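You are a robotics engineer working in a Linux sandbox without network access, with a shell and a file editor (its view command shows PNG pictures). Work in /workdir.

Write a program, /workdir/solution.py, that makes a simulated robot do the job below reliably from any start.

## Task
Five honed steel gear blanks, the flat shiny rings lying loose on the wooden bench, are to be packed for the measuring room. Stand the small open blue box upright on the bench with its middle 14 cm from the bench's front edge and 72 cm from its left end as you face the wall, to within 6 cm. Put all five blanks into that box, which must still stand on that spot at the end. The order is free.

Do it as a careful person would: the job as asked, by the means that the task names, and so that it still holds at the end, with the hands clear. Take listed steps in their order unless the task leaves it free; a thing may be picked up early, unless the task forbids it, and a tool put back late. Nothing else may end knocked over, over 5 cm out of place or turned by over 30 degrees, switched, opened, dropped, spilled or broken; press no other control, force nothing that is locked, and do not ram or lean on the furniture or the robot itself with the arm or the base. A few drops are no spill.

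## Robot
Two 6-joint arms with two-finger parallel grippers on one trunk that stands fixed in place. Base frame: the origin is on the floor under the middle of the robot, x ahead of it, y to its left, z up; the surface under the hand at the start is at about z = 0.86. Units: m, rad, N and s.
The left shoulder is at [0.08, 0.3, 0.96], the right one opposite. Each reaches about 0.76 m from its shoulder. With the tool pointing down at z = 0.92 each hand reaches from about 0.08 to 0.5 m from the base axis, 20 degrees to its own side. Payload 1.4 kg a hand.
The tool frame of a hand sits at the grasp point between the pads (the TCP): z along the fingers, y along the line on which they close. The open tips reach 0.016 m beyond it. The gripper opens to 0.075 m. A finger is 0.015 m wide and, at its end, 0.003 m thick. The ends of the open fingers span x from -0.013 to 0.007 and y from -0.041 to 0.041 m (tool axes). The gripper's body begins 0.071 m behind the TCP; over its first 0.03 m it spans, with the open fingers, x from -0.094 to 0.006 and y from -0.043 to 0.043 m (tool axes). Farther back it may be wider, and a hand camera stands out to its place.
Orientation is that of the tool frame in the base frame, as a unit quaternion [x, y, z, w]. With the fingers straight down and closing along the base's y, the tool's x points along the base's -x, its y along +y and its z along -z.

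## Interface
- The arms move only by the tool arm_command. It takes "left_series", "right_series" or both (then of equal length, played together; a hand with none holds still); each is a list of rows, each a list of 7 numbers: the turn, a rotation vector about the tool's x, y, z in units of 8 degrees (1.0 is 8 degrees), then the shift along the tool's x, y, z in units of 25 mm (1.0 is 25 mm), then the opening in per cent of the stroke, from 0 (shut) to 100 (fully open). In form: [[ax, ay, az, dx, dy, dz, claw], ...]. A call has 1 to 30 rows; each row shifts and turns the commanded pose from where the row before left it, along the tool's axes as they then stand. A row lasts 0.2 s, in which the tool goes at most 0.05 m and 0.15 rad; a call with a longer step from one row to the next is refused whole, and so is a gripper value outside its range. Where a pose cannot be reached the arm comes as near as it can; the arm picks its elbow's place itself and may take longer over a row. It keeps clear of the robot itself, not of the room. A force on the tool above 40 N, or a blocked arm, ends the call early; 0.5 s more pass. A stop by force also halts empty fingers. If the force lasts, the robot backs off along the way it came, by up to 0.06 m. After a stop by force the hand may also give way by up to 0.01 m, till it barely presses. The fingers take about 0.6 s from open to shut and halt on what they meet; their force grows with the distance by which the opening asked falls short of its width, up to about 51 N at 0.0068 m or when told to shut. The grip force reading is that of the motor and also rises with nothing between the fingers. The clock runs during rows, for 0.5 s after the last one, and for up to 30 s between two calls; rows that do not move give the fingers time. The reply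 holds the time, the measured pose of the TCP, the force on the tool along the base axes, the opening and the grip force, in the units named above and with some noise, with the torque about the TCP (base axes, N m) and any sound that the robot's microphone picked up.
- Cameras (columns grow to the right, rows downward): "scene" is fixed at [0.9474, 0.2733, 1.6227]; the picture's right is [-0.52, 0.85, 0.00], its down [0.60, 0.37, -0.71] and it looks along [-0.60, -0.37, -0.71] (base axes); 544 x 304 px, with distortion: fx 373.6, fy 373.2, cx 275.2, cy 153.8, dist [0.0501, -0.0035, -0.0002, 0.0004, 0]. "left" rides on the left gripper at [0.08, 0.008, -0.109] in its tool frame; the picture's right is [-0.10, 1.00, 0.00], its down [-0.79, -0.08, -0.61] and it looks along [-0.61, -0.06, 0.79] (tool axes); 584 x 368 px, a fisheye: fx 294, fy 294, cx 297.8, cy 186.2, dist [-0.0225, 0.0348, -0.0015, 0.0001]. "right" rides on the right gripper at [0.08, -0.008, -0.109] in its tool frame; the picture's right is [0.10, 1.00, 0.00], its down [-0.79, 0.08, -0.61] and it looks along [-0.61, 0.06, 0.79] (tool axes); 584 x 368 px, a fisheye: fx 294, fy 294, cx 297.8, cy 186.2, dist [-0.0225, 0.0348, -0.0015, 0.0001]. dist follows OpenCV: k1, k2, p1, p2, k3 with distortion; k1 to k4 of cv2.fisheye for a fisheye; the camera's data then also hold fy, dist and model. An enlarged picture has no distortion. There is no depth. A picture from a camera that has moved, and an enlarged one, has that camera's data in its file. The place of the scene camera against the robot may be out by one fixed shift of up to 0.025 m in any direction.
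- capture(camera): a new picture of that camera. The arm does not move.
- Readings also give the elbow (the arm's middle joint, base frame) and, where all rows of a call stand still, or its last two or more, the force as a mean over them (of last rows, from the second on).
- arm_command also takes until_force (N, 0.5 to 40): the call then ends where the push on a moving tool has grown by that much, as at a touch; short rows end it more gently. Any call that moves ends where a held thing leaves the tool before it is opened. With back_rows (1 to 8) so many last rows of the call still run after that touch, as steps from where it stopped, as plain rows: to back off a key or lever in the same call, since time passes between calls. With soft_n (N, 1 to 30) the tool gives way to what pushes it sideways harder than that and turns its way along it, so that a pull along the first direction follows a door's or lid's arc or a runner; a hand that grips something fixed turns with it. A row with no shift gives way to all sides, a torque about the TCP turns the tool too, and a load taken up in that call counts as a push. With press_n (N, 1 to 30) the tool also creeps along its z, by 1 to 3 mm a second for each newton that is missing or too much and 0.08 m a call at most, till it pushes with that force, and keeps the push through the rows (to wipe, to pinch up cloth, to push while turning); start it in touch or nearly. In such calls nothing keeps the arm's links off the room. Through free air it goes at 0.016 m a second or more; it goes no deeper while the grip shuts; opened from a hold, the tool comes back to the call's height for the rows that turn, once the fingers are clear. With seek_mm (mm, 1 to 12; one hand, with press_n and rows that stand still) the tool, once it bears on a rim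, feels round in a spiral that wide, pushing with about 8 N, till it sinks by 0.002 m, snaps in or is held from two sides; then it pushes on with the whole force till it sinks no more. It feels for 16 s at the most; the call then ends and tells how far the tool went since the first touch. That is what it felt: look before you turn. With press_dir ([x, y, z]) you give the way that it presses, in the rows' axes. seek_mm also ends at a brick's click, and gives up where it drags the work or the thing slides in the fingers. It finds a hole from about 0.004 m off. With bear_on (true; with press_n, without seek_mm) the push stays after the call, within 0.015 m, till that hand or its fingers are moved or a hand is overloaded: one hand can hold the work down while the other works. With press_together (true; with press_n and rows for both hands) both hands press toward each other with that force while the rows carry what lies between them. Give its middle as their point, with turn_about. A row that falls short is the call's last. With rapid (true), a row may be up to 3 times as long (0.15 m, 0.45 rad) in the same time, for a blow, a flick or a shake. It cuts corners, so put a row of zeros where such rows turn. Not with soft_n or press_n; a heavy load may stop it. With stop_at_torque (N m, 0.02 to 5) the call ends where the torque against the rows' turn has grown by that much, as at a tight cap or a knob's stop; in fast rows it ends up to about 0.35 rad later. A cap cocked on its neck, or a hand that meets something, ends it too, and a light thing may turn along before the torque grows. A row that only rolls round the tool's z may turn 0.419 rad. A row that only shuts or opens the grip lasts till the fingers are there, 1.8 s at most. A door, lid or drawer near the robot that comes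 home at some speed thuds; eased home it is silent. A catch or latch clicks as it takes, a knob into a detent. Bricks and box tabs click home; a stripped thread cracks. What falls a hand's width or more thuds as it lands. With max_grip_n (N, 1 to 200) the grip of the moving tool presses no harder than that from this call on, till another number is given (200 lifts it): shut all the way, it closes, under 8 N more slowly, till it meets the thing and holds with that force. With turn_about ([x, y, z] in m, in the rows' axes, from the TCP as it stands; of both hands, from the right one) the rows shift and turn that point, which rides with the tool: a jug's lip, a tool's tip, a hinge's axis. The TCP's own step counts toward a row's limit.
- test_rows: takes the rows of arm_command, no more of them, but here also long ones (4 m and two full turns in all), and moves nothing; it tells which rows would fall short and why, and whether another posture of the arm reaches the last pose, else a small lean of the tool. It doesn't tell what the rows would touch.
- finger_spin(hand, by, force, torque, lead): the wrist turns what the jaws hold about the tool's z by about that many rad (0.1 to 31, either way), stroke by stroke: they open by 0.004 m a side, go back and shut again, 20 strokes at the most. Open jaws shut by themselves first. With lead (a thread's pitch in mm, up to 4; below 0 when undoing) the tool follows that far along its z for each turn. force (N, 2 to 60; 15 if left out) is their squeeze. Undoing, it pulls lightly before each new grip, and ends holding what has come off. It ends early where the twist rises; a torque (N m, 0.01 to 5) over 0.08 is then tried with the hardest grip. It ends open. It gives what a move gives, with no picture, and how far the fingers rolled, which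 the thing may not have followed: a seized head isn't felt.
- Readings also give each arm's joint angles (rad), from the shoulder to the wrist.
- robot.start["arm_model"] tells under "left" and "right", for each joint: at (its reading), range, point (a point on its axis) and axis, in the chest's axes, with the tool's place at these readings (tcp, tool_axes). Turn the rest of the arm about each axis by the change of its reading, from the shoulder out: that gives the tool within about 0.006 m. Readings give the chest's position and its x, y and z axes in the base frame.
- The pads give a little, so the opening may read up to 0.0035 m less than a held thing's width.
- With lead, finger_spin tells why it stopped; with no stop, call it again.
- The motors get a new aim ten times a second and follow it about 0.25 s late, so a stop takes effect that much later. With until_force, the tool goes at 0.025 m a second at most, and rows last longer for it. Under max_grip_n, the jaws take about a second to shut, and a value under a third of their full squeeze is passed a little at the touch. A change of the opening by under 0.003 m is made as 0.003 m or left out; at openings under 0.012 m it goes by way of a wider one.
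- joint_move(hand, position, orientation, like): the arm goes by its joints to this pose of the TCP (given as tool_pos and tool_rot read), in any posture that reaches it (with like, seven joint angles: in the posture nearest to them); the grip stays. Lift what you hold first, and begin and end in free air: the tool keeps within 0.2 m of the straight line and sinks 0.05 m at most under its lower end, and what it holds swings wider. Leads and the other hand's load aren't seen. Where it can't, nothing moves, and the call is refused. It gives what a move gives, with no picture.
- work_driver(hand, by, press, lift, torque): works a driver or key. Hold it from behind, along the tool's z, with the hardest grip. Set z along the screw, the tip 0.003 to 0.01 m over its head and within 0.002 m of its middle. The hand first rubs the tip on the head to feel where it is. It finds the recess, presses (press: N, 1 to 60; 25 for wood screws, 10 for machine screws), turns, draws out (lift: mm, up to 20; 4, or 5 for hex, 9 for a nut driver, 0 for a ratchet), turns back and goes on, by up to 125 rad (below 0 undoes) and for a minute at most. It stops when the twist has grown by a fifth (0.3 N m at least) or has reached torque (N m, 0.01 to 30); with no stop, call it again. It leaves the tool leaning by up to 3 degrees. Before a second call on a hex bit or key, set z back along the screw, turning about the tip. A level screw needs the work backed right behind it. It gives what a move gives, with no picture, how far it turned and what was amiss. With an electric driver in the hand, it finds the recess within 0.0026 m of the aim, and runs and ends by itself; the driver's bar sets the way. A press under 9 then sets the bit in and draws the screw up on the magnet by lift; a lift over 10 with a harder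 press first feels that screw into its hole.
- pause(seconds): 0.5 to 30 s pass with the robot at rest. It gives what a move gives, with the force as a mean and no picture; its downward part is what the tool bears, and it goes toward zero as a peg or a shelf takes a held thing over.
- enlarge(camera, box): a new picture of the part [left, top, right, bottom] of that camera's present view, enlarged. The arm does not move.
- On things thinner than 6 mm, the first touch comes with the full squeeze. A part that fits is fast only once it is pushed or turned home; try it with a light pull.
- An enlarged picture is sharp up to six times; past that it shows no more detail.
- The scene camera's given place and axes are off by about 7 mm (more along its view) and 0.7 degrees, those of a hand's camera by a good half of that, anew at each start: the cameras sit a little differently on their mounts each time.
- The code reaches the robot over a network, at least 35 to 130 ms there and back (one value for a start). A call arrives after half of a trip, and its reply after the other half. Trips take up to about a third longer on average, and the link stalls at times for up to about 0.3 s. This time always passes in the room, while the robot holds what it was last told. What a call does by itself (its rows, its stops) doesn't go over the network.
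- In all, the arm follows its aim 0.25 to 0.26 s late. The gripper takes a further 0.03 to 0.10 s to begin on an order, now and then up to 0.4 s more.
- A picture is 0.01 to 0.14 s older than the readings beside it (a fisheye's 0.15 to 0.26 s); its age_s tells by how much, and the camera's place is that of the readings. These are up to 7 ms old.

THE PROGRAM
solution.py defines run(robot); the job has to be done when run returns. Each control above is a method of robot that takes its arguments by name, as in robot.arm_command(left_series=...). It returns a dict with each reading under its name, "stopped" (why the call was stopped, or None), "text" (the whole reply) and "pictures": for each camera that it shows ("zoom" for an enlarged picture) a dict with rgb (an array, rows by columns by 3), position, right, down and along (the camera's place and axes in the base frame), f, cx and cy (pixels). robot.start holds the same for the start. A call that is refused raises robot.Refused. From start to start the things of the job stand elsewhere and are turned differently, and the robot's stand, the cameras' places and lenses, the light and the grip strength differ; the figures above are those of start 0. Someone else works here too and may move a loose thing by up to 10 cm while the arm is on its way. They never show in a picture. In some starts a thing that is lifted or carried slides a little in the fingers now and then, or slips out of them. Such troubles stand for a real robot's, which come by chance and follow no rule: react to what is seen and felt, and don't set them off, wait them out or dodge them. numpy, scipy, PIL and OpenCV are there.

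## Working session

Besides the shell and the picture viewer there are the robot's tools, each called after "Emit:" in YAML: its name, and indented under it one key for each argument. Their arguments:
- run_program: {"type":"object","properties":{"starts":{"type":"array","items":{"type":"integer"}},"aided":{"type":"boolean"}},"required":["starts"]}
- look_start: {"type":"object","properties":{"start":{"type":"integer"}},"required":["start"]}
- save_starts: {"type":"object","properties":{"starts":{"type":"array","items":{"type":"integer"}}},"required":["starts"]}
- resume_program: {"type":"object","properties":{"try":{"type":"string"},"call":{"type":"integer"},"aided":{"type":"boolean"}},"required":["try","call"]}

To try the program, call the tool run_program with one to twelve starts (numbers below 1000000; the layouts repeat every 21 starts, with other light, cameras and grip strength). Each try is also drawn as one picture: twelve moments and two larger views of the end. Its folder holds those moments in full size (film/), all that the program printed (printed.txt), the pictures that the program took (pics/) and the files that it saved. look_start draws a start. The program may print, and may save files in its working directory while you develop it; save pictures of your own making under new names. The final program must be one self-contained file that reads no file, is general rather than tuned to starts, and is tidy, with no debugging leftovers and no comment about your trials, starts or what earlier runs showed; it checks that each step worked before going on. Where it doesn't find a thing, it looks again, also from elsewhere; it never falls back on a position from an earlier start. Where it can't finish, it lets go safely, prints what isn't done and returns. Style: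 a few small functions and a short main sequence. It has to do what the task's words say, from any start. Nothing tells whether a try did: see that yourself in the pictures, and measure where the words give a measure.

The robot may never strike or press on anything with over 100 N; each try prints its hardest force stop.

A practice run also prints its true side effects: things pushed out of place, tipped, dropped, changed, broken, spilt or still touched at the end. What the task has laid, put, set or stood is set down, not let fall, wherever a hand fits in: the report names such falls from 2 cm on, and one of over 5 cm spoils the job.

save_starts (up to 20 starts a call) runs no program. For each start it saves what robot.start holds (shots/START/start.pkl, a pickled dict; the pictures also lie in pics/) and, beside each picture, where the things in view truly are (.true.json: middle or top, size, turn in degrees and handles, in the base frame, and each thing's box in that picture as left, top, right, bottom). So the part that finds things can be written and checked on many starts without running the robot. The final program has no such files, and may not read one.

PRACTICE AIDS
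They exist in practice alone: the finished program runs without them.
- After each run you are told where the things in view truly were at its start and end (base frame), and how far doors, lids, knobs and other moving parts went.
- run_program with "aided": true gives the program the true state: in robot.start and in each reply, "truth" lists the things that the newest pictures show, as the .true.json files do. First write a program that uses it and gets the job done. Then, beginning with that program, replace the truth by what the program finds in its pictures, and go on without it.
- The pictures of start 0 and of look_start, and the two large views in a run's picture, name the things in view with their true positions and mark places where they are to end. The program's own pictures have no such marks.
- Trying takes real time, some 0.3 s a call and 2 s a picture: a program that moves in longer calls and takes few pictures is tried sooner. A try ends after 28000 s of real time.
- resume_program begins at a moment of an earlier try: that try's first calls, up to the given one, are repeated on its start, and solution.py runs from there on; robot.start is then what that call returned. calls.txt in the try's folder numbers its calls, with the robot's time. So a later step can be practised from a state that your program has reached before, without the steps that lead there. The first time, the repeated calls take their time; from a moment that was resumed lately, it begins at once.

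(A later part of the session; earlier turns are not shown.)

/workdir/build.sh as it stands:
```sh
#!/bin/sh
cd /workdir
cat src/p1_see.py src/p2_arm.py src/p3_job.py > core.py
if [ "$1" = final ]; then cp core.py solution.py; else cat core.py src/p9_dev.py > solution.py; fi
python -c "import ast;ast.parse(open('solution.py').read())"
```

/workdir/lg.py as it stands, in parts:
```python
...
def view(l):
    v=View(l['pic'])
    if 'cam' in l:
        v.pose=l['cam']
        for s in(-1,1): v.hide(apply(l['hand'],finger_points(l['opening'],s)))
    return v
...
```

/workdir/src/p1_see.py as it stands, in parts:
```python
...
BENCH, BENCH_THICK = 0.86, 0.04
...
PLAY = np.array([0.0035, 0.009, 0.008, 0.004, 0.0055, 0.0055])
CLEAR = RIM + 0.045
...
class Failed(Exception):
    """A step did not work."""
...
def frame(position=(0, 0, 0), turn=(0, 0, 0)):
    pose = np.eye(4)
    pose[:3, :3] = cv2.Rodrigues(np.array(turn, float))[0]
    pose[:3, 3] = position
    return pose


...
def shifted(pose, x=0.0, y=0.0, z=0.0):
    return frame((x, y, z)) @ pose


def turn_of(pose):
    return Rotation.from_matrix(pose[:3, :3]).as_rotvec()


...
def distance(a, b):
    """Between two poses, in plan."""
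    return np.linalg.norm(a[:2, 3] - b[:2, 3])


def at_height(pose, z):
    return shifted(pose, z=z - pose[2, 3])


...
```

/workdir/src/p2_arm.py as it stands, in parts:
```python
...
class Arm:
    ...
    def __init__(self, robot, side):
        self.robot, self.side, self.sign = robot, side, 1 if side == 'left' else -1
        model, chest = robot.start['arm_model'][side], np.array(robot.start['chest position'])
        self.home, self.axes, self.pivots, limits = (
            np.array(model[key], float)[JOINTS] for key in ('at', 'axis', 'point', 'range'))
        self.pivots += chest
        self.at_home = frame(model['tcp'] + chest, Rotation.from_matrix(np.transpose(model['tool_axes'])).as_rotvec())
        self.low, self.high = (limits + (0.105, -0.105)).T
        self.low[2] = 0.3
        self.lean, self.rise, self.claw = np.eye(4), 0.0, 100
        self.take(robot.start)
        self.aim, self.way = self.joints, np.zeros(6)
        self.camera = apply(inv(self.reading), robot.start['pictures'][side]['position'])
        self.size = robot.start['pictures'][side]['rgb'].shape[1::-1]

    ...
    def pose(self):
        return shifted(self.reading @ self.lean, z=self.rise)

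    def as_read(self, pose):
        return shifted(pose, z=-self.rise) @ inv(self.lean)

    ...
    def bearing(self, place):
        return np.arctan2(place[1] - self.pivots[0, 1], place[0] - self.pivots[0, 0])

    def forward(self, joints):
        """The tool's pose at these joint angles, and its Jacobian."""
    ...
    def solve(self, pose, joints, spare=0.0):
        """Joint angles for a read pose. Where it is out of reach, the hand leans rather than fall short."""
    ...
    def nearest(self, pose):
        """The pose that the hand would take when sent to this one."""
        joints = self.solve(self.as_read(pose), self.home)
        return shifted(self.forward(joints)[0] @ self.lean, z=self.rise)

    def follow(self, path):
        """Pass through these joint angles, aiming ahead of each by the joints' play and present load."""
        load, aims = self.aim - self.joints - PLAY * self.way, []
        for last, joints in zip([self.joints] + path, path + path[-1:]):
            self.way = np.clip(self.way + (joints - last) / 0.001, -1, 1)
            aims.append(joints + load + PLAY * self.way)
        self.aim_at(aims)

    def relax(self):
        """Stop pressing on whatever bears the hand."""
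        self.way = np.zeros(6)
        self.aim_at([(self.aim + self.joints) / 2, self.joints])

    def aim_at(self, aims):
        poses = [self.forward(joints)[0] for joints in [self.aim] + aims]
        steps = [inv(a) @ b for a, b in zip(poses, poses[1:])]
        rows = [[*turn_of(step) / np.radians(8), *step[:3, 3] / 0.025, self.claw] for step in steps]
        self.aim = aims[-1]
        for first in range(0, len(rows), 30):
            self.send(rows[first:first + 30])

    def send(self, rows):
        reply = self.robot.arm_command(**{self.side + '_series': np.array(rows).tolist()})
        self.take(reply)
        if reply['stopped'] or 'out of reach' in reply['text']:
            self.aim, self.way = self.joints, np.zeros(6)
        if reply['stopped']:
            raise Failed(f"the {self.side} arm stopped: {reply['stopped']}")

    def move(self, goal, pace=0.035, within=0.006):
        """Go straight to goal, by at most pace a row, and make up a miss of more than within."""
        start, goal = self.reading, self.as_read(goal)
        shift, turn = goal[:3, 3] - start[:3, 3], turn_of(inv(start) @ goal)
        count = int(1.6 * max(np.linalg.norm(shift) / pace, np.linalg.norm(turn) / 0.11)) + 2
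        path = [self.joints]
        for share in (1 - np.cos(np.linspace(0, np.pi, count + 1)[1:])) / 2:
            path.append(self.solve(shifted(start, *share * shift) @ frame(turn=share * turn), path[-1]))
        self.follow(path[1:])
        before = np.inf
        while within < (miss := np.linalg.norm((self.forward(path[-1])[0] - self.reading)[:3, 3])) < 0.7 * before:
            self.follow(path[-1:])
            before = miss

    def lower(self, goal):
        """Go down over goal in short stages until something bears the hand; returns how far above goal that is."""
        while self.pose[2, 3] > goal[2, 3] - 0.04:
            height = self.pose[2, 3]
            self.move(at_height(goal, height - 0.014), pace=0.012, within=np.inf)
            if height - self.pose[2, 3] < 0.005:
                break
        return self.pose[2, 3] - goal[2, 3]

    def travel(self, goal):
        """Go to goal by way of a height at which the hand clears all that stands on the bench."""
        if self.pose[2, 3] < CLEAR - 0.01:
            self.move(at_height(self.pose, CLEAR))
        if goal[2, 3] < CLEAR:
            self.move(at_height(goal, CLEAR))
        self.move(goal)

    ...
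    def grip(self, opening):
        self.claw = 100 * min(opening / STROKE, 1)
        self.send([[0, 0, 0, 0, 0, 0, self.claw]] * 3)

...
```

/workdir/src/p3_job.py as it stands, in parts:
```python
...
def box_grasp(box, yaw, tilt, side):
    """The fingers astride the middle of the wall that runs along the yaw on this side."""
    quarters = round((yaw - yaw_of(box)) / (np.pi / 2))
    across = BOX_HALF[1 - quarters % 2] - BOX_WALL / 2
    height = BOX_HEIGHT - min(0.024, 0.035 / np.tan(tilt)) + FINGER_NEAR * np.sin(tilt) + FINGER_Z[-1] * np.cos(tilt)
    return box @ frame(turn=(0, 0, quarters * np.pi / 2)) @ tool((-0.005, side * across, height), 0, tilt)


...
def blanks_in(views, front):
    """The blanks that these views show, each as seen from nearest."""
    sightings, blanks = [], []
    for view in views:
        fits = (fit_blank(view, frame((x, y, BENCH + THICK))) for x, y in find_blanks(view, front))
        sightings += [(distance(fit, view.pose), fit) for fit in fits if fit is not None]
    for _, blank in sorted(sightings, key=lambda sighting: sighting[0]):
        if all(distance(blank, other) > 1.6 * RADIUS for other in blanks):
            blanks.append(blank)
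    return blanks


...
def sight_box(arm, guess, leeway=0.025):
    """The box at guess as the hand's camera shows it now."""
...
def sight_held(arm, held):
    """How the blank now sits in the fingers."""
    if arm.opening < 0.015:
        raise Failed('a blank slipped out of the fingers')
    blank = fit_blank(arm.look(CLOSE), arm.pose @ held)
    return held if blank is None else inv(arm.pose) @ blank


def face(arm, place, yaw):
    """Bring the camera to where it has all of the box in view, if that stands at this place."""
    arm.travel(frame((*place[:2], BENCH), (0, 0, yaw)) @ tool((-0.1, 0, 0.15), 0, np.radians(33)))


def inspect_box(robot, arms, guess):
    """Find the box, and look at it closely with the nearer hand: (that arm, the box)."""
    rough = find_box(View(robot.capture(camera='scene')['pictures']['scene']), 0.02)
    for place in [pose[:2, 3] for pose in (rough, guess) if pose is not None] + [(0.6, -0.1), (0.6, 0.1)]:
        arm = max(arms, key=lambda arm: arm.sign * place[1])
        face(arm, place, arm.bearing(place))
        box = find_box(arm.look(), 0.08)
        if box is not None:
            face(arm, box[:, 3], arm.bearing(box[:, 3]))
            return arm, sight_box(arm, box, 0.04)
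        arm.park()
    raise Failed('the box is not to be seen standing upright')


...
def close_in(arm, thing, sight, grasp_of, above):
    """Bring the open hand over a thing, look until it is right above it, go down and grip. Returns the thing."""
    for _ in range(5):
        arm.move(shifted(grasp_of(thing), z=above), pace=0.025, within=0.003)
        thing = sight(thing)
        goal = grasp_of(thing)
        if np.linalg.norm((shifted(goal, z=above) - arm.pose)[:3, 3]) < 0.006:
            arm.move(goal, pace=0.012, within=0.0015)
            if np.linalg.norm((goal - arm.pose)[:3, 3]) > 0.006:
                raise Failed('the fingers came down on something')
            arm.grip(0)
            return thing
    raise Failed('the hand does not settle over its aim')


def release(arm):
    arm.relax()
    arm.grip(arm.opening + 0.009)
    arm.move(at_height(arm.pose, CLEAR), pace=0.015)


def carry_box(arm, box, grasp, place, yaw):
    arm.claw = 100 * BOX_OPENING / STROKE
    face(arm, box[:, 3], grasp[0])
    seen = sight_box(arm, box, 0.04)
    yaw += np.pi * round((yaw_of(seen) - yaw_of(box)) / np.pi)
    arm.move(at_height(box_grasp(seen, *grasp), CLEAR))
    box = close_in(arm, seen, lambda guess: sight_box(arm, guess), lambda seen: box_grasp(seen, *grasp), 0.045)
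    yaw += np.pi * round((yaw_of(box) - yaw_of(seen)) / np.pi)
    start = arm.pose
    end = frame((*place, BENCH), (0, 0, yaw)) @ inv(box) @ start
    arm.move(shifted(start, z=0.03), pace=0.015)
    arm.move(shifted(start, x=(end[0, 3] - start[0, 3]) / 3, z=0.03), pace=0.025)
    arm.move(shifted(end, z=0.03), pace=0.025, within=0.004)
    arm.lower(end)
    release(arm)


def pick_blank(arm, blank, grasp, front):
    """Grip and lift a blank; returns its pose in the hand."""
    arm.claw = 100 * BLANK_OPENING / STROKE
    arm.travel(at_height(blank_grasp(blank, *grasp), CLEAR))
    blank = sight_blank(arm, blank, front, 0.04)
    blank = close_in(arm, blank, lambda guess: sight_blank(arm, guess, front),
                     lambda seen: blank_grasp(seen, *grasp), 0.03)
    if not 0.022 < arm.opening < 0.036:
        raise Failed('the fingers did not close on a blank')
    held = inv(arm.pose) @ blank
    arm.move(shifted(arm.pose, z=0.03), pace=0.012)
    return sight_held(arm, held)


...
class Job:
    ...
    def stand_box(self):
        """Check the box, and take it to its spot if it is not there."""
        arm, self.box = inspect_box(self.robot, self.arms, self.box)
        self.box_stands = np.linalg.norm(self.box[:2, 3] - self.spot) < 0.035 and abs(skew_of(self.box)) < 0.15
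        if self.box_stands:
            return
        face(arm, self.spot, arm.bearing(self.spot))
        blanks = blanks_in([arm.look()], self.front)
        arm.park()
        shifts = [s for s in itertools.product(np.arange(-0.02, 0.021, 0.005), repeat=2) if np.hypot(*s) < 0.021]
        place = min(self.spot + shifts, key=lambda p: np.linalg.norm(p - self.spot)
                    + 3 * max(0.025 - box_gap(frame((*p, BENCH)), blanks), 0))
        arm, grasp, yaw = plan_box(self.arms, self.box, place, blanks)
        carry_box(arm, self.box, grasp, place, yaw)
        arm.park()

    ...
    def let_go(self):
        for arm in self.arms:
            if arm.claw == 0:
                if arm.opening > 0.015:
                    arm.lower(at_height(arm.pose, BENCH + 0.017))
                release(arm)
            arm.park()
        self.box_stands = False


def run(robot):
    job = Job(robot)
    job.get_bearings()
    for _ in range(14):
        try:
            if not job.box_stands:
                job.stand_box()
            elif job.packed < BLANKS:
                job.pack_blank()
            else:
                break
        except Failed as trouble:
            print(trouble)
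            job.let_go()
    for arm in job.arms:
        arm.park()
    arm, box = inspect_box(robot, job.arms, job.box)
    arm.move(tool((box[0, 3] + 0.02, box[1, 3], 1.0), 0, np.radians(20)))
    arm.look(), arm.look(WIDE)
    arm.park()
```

```bash
cd /workdir; cp -r src src_bak1; python - <<'E'
import re
p='src/p2_arm.py'; s=open(p).read()
old=s[s.index("    def follow(self, path):"):s.index("    def send(self, rows):")]
new='''    def follow(self, path):
        """Pass through these joint angles, aiming ahead of each by the joints' play and present load."""
        load, aims = np.clip(self.aim - self.joints - PLAY * self.way, -0.12, 0.12), []
        for last, joints in zip([self.joints] + path, path + path[-1:]):
            self.way = np.clip(self.way + (joints - last) / 0.001, -1, 1)
            aims.append(np.clip(joints + load + PLAY * self.way, self.low - 0.15, self.high + 0.03))
        self.aim_at(aims)

    def relax(self):
        """Stop pressing on whatever bears the hand."""
        self.way = np.zeros(6)
        self.aim_at([(self.aim + self.joints) / 2, self.joints])

    def aim_at(self, aims):
        poses = [self.forward(self.aim)[0]]
        for aim in aims:
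            step = inv(poses[-1]) @ self.forward(aim)[0]
            count = int(max(np.linalg.norm(step[:3, 3]) / 0.04, np.linalg.norm(turn_of(step)) / 0.12)) + 1
            poses += [self.forward(joints)[0] for joints in np.linspace(self.aim, aim, count + 1)[1:]]
            self.aim = aim
        steps = [inv(a) @ b for a, b in zip(poses, poses[1:])]
        rows = [[*turn_of(step) / np.radians(8), *step[:3, 3] / 0.025, self.claw] for step in steps]
        for first in range(0, len(rows), 30):
            self.send(rows[first:first + 30])

'''
s=s.replace(old,new)
old=s[s.index("    def move(self, goal"):s.index("    def lower(self, goal):")]
new='''    def move(self, goal, pace=0.035, within=0.006):
        """Go straight to goal, by at most pace a row, and make up a miss of more than within."""
        start, goal = self.reading, self.as_read(self.nearest(goal))
        shift, turn = goal[:3, 3] - start[:3, 3], turn_of(inv(start) @ goal)
        count = int(1.6 * max(np.linalg.norm(shift) / pace, np.linalg.norm(turn) / 0.11)) + 2
        path = [self.joints]
        for share in (1 - np.cos(np.linspace(0, np.pi, count + 1)[1:])) / 2:
            path.append(self.solve(shifted(start, *share * shift) @ frame(turn=share * turn), path[-1]))
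        self.follow(path[1:])
        before = np.inf
        for _ in range(3):
            miss = np.linalg.norm((goal - self.reading)[:3, 3])
            if miss < within or miss > max(0.7 * before, 0.008):
                break
            self.follow(path[-1:])
            before = miss

'''
s=s.replace(old,new)
s=s.replace("self.lean, self.rise, self.claw = np.eye(4), 0.0, 100","self.lean, self.rise, self.claw, self.taken_at = np.eye(4), 0.0, 100, None")
s=s.replace('''        if reply['stopped']:
            raise''','''        if reply['stopped']:
            if 'left the tool' in reply['stopped']:
                self.taken_at = None
            raise''')
open(p,'w').write(s)

p='src/p3_job.py'; s=open(p).read()
old=s[s.index("def release(arm):"):s.index("def carry_box(")]
new='''def release(arm):
    arm.taken_at = None
    arm.relax()
    arm.grip(arm.opening + 0.009)
    arm.move(at_height(arm.pose, CLEAR), pace=0.015)


def set_down(arm, goal):
    """Take what the hand holds to where the hand has this pose, lower it till it stands and let go."""
    height = max(arm.pose[2, 3], goal[2, 3] + 0.03)
    arm.move(at_height(goal, height), pace=0.025, within=0.004)
    arm.move(shifted(goal, z=0.03), pace=0.02, within=0.004)
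    arm.lower(goal)
    release(arm)


'''
s=s.replace(old,new)
s=s.replace('''            arm.grip(0)
            return thing''','''            arm.grip(0)
            arm.taken_at = arm.pose
            return thing''')
s=s.replace("    face(arm, box[:, 3], grasp[0])\n","    face(arm, box[:, 3])\n")
s=s.replace('''def face(arm, place, yaw):
    """Bring the camera to where it has all of the box in view, if that stands at this place."""
    arm.travel(frame((*place[:2], BENCH), (0, 0, yaw)) @''','''def face(arm, place):
    """Bring the camera to where it has all of the box in view, if that stands at this place."""
    arm.travel(frame((*place[:2], BENCH), (0, 0, arm.bearing(place))) @''')
s=s.replace("face(arm, place, arm.bearing(place))","face(arm, place)").replace("face(arm, box[:, 3], arm.bearing(box[:, 3]))","face(arm, box[:, 3])").replace("face(arm, self.spot, arm.bearing(self.spot))","face(arm, self.spot)")
s=s.replace('''    arm.move(shifted(end, z=0.03), pace=0.025, within=0.004)
    arm.lower(end)
    release(arm)
''','''    set_down(arm, end)
''')
s=s.replace('''    arm.move(at_height(box_grasp(seen, *grasp), CLEAR))
''','''    arm.move(at_height(box_grasp(seen, *grasp), CLEAR))
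    seen = sight_box(arm, seen, 0.04)
''') if False else s
s=s.replace("lambda guess: sight_box(arm, guess), lambda","lambda guess: sight_box(arm, guess, 0.04), lambda")
s=s.replace('''            if arm.claw == 0:
                if arm.opening > 0.015:
                    arm.lower(at_height(arm.pose, BENCH + 0.017))
                release(arm)
''','''            if arm.taken_at is not None:
                set_down(arm, arm.taken_at)
            elif arm.claw == 0:
                release(arm)
''')
s=s.replace('''    if arm.opening < 0.015:
        raise Failed('a blank slipped''','''    if arm.opening < 0.015:
        arm.taken_at = None
        raise Failed('a blank slipped''')
s=s.replace('''    if not 0.022 < arm.opening < 0.036:
        raise''','''    if not 0.022 < arm.opening < 0.036:
        arm.taken_at = None
        raise''')
s=s.replace("sightings += [(distance(fit, view.pose), fit) for fit in fits if fit is not None]","sightings += [(distance(fit, view.pose), fit) for fit in fits if fit is not None and distance(fit, view.pose) < 0.5]")
s=s.replace("        except Failed as trouble:","        except (Failed, robot.Refused) as trouble:")
open(p,'w').write(s)
E
./build.sh
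```

```text
(no output)
```

Emit:
run_program:
  starts: [2,8,13,7,14,16]
  aided: true

```text
start 2: the program ran to its end; ended at 630 s after 422 calls; force stops 0; side effects: none; picture: runs/010_start2/film.png
truly, at the start (base frame, m): sample box middle [0.628, -0.05, 0.9], turned 90.0 degrees; checking bench top top [0.74, -0.08, 0.86], turned 90.0 degrees; honed gear blank middle [0.379, 0.269, 0.866], turned 90.0 degrees; honed gear blank middle [0.508, 0.28, 0.866], turned -160.0 degrees; honed gear blank middle [0.399, -0.191, 0.866], turned -22.0 degrees; honed gear blank middle [0.513, -0.18, 0.866], turned -86.0 degrees; honed gear blank middle [0.437, 0.129, 0.866], turned -160.0 degrees; green peg tray middle [0.688, -0.415, 0.893], turned -90.0 degrees; top bench drawer middle [0.546, -0.57, 0.71], slid to 0.0 (shut 0.0, open 0.42); blue peg tray middle [0.688, 0.255, 0.893], turned -90.0 degrees; sponge middle [0.688, 0.5, 0.876]
truly, at the end (base frame, m): sample box middle [0.485, 0.029, 0.9], turned -179.0 degrees; checking bench top top [0.74, -0.08, 0.86], turned 90.0 degrees; honed gear blank middle [0.49, 0.036, 0.906], turned 99.0 degrees; honed gear blank middle [0.481, 0.009, 0.882], turned -169.0 degrees; honed gear blank middle [0.399, -0.191, 0.866], turned -22.0 degrees; honed gear blank middle [0.485, 0.042, 0.894], turned -99.0 degrees; honed gear blank middle [0.491, 0.016, 0.87], turned -146.0 degrees; green peg tray middle [0.688, -0.415, 0.893], turned -90.0 degrees; blue peg tray middle [0.688, 0.255, 0.893], turned -90.0 degrees
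truly, parts that move: top bench drawer slides from 0 (shut) to 420 (open) mm: 0 at the start, 0 to 0 on the way, 0 at the end; gauge plunger slides from 0 (shut) to 28 (open) mm: -0 at the start, -0 to -0 on the way, -0 at the end; demagnetiser switch turns from 0 (shut) to 90 (open) degrees: 0 at the start, 0 to 0 on the way, 0 at the end; parts scale tare button slides from 0 (shut) to 2 (open) mm: -0 at the start, -0 to -0 on the way, -0 at the end
the fingers came down on something
the left arm stopped: stopped in row 2 (left hand): the held thing left the tool; the commanded pose is now the measured one
the left arm stopped: stopped in row 8 (left hand): the held thing left the tool; the commanded pose is now the measured one
the left arm stopped: stopped in row 21 (left hand): the arm was blocked; the commanded pose is now the measured one
row 5 steps farther than a row can; nothing moved
time 630.1 calls 421 pictures 119

start 8: the program ran to its end; ended at 698 s after 491 calls; force stops 0; side effects: none; picture: runs/010_start8/film.png
truly, at the start (base frame, m): sample box middle [0.684, -0.156, 0.9], turned -42.0 degrees; checking bench top top [0.74, -0.18, 0.86], turned 90.0 degrees; honed gear blank middle [0.373, 0.207, 0.866], turned 92.0 degrees; honed gear blank middle [0.505, 0.229, 0.866], turned -19.0 degrees; honed gear blank middle [0.381, -0.248, 0.866], turned 78.0 degrees; honed gear blank middle [0.5, -0.323, 0.866], turned 14.0 degrees; honed gear blank middle [0.401, 0.069, 0.866], turned -88.0 degrees; sponge middle [0.682, 0.4, 0.876]; blue peg tray middle [0.682, 0.155, 0.893], turned -90.0 degrees; green peg tray middle [0.682, -0.515, 0.893], turned -90.0 degrees
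truly, at the end (base frame, m): sample box middle [0.463, -0.104, 0.9], turned 0.0 degrees; checking bench top top [0.74, -0.18, 0.86], turned 90.0 degrees; honed gear blank middle [0.417, 0.081, 0.866], turned 103.0 degrees; honed gear blank middle [0.466, -0.124, 0.905], turned 11.0 degrees; honed gear blank middle [0.464, -0.087, 0.881], turned 0.0 degrees; honed gear blank middle [0.461, -0.116, 0.893], turned -123.0 degrees; sponge middle [0.682, 0.4, 0.876]
truly, parts that move: top bench drawer slides from 0 (shut) to 420 (open) mm: 0 at the start, 0 to 0 on the way, 0 at the end; gauge plunger slides from 0 (shut) to 28 (open) mm: -0 at the start, -0 to -0 on the way, -0 at the end; parts scale tare button slides from 0 (shut) to 2 (open) mm: -0 at the start, -0 to -0 on the way, -0 at the end; demagnetiser switch turns from 0 (shut) to 90 (open) degrees: 0 at the start, 0 to 0 on the way, 0 at the end
the box is no longer where it was seen
the left arm stopped: stopped in row 1 (left hand): the held thing left the tool; the commanded pose is now the measured one
a blank does not go into the box
the left arm stopped: stopped in row 11 (left hand): the held thing left the tool; the commanded pose is now the measured one
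time 697.8 calls 491 pictures 134

start 13: the program ran to its end; ended at 552 s after 412 calls; force stops 0; side effects: none; picture: runs/010_start13/film.png
truly, at the start (base frame, m): sample box middle [0.631, -0.06, 0.9], turned -112.0 degrees; checking bench top top [0.79, -0.13, 0.86], turned 90.0 degrees; honed gear blank middle [0.439, 0.303, 0.866], turned 160.0 degrees; honed gear blank middle [0.59, 0.262, 0.866], turned -97.0 degrees; honed gear blank middle [0.444, -0.198, 0.866], turned -115.0 degrees; honed gear blank middle [0.595, -0.23, 0.866], turned -176.0 degrees; honed gear blank middle [0.55, 0.108, 0.866], turned 175.0 degrees; blue peg tray middle [0.79, 0.24, 0.893], turned -90.0 degrees; green peg tray middle [0.79, -0.43, 0.893], turned -90.0 degrees; top bench drawer middle [0.596, -0.62, 0.71], slid to 0.0 (shut 0.0, open 0.42); sponge middle [0.79, 0.485, 0.876]
truly, at the end (base frame, m): sample box middle [0.473, 0.21, 0.9], turned 172.0 degrees; checking bench top top [0.79, -0.13, 0.86], turned 90.0 degrees; honed gear blank middle [0.471, 0.223, 0.917], turned 144.0 degrees; honed gear blank middle [0.476, 0.194, 0.893], turned -101.0 degrees; honed gear blank middle [0.477, 0.226, 0.87], turned -127.0 degrees; honed gear blank middle [0.479, 0.223, 0.881], turned 174.0 degrees; honed gear blank middle [0.473, 0.199, 0.905], turned 178.0 degrees
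truly, parts that move: top bench drawer slides from 0 (shut) to 420 (open) mm: 0 at the start, 0 to 0 on the way, 0 at the end; gauge plunger slides from 0 (shut) to 28 (open) mm: -0 at the start, -0 to -0 on the way, -0 at the end; parts scale tare button slides from 0 (shut) to 2 (open) mm: -0 at the start, -0 to -0 on the way, -0 at the end; demagnetiser switch turns from 0 (shut) to 90 (open) degrees: 0 at the start, 0 to 0 on the way, 0 at the end
the right arm stopped: stopped in row 8 (right hand): the held thing left the tool; the commanded pose is now the measured one
a blank is no longer where it was seen
a blank does not go into the box
the fingers came down on something
the fingers came down on something
the fingers came down on something
time 552.3 calls 412 pictures 122

start 7: the program ran to its end; ended at 618 s after 414 calls; force stops 0; side effects: none; picture: runs/010_start7/film.png
truly, at the start (base frame, m): sample box middle [0.728, -0.061, 0.9], turned 88.0 degrees; checking bench top top [0.79, -0.08, 0.86], turned 90.0 degrees; honed gear blank middle [0.434, 0.166, 0.866], turned 176.0 degrees; honed gear blank middle [0.602, 0.24, 0.866], turned 116.0 degrees; honed gear blank middle [0.42, -0.159, 0.866], turned 0.0 degrees; honed gear blank middle [0.592, -0.226, 0.866], turned -161.0 degrees; honed gear blank middle [0.54, 0.121, 0.866], turned 90.0 degrees; top bench drawer middle [0.596, -0.57, 0.71], slid to 0.0 (shut 0.0, open 0.42); blue peg tray middle [0.79, 0.226, 0.893], turned -90.0 degrees; green peg tray middle [0.79, -0.444, 0.893], turned -90.0 degrees; sponge middle [0.79, 0.471, 0.876]
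truly, at the end (base frame, m): sample box middle [0.532, 0.026, 0.907], turned 0.0 degrees; checking bench top top [0.79, -0.08, 0.86], turned 90.0 degrees; honed gear blank middle [0.434, 0.166, 0.866], turned 176.0 degrees; honed gear blank middle [0.602, 0.24, 0.866], turned 116.0 degrees; honed gear blank middle [0.414, -0.161, 0.866], turned -4.0 degrees; honed gear blank middle [0.597, -0.226, 0.866], turned -165.0 degrees; honed gear blank middle [0.54, 0.121, 0.866], turned 90.0 degrees
truly, parts that move: top bench drawer slides from 0 (shut) to 420 (open) mm: 0 at the start, 0 to 0 on the way, 0 at the end; gauge plunger slides from 0 (shut) to 28 (open) mm: -0 at the start, -0 to -0 on the way, -0 at the end; demagnetiser switch turns from 0 (shut) to 90 (open) degrees: 0 at the start, 0 to 0 on the way, 0 at the end; parts scale tare button slides from 0 (shut) to 2 (open) mm: -0 at the start, -0 to -0 on the way, -0 at the end
the fingers came down on something
the hand does not settle over its aim
the box is no longer where it was seen
the fingers came down on something
the box is no longer where it was seen
the fingers came down on something
the hand does not settle over its aim
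the box is no longer where it was seen
the right arm stopped: stopped in row 7 (right hand): the held thing left the tool; the commanded pose is now the measured one
the box is no longer where it was seen
time 617.9 calls 414 pictures 116

start 14: the program ran to its end; ended at 424 s after 314 calls; force stops 0; side effects: none; picture: runs/010_start14/film.png
truly, at the start (base frame, m): sample box middle [0.639, 0.039, 0.9], turned -119.0 degrees; checking bench top top [0.79, -0.03, 0.86], turned 90.0 degrees; honed gear blank middle [0.442, 0.304, 0.866], turned -3.0 degrees; honed gear blank middle [0.607, 0.347, 0.866], turned 7.0 degrees; honed gear blank middle [0.477, -0.174, 0.866], turned 67.0 degrees; honed gear blank middle [0.602, -0.206, 0.866], turned -112.0 degrees; honed gear blank middle [0.567, 0.211, 0.866], turned 138.0 degrees; top bench drawer middle [0.596, -0.52, 0.71], slid to 0.0 (shut 0.0, open 0.42); blue peg tray middle [0.79, 0.341, 0.893], turned -90.0 degrees; green peg tray middle [0.79, -0.329, 0.893], turned -90.0 degrees
truly, at the end (base frame, m): sample box middle [0.533, 0.088, 0.9], turned -174.0 degrees; checking bench top top [0.79, -0.03, 0.86], turned 90.0 degrees; honed gear blank middle [0.535, 0.071, 0.87], turned 5.0 degrees; honed gear blank middle [0.536, 0.077, 0.894], turned 6.0 degrees; honed gear blank middle [0.528, 0.09, 0.906], turned 62.0 degrees; honed gear blank middle [0.535, 0.109, 0.917], turned -115.0 degrees; honed gear blank middle [0.536, 0.074, 0.882], turned 145.0 degrees
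truly, parts that move: top bench drawer slides from 0 (shut) to 420 (open) mm: 0 at the start, 0 to 0 on the way, 0 at the end; gauge plunger slides from 0 (shut) to 28 (open) mm: -0 at the start, -0 to -0 on the way, -0 at the end; parts scale tare button slides from 0 (shut) to 2 (open) mm: -0 at the start, -0 to -0 on the way, -0 at the end; demagnetiser switch turns from 0 (shut) to 90 (open) degrees: 0 at the start, 0 to 0 on the way, 0 at the end
the box is no longer where it was seen
time 423.9 calls 314 pictures 85

start 16: the program ran to its end; ended at 434 s after 297 calls; force stops 0; side effects: none; picture: runs/010_start16/film.png
truly, at the start (base frame, m): sample box middle [0.671, -0.071, 0.9], turned 26.0 degrees; checking bench top top [0.74, -0.18, 0.86], turned 90.0 degrees; honed gear blank middle [0.381, 0.208, 0.866], turned -5.0 degrees; honed gear blank middle [0.563, 0.217, 0.866], turned -60.0 degrees; honed gear blank middle [0.465, -0.282, 0.866], turned -151.0 degrees; honed gear blank middle [0.656, -0.245, 0.866], turned -21.0 degrees; honed gear blank middle [0.504, 0.075, 0.866], turned -86.0 degrees; blue peg tray middle [0.74, 0.193, 0.893], turned -90.0 degrees; sponge middle [0.74, 0.438, 0.876]; green peg tray middle [0.74, -0.477, 0.893], turned -90.0 degrees; top bench drawer middle [0.546, -0.67, 0.71], slid to 0.0 (shut 0.0, open 0.42)
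truly, at the end (base frame, m): sample box middle [0.481, -0.106, 0.9], turned 4.0 degrees; checking bench top top [0.74, -0.18, 0.86], turned 90.0 degrees; honed gear blank middle [0.483, -0.117, 0.905], turned 9.0 degrees; honed gear blank middle [0.482, -0.115, 0.917], turned -47.0 degrees; honed gear blank middle [0.481, -0.122, 0.87], turned -153.0 degrees; honed gear blank middle [0.484, -0.093, 0.893], turned -26.0 degrees; honed gear blank middle [0.482, -0.091, 0.881], turned -115.0 degrees
truly, parts that move: top bench drawer slides from 0 (shut) to 420 (open) mm: 0 at the start, 0 to 0 on the way, 0 at the end; gauge plunger slides from 0 (shut) to 28 (open) mm: -0 at the start, -0 to -0 on the way, -0 at the end; parts scale tare button slides from 0 (shut) to 2 (open) mm: -0 at the start, -0 to -0 on the way, -0 at the end; demagnetiser switch turns from 0 (shut) to 90 (open) degrees: 0 at the start, 0 to 0 on the way, 0 at the end
the hand does not settle over its aim
time 433.7 calls 297 pictures 80
```

```bash
cd /workdir; for r in runs/010_*; do echo $r; grep -E "CAL|find_corner|find_spot" $r/trace.txt | cut -c1-120; done; python lg.py 010_start13 find_spot 3 560
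```

```text
runs/010_start13
   5.4 #5  calibrate CAL left [0.0024 0.0027 0.0033]
  11.0 #10  calibrate CAL right [-0.0031  0.0031 -0.0008]
  15.6 #13    find_corner (0.3984, 0.6833)
  17.8 #15    find_corner (0.3935, 0.6816)
  17.8 #15  find_spot [ 0.5335 -0.0384]
runs/010_start14
   5.6 #5  calibrate CAL left [-0.0001  0.0019  0.0024]
  11.2 #10  calibrate CAL right [ 0.0019 -0.0034  0.0023]
  15.9 #13    find_corner (0.4067, 0.7967)
  19.1 #15    find_corner (0.4126, 0.8149)
  19.1 #15  find_spot [0.5526 0.0949]
runs/010_start16
   5.9 #5  calibrate CAL left [ 0.0044 -0.0032  0.0005]
  11.8 #10  calibrate CAL right [-0.0022  0.002  -0.0009]
  16.9 #13    find_corner (0.3382, 0.6086)
  16.9 #13  find_spot [ 0.4782 -0.1114]
runs/010_start2
   6.0 #5  calibrate CAL left [-0.006   0.0005 -0.0013]
  11.5 #10  calibrate CAL right [-0.0041 -0.0026  0.0057]
  16.4 #13    find_corner (0.3491, 0.7409)
  19.0 #15    find_corner (0.3453, 0.7409)
  19.0 #15  find_spot [0.4853 0.0209]
runs/010_start7
   5.6 #5  calibrate CAL left [ 0.0038  0.0007 -0.0026]
  11.4 #10  calibrate CAL right [ 0.0037 -0.004  -0.006 ]
  16.0 #13    find_corner (0.3956, 0.7652)
  19.1 #15    find_corner (0.3910, 0.7533)
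  19.1 #15  find_spot [0.531  0.0333]
runs/010_start8
   5.5 #5  calibrate CAL left [-0.0009 -0.0008  0.0002]
  11.9 #10  calibrate CAL right [ 0.0038  0.007  -0.0017]
  16.8 #13    find_corner (0.3297, 0.6192)
  16.8 #13  find_spot [ 0.4697 -0.1008]
```

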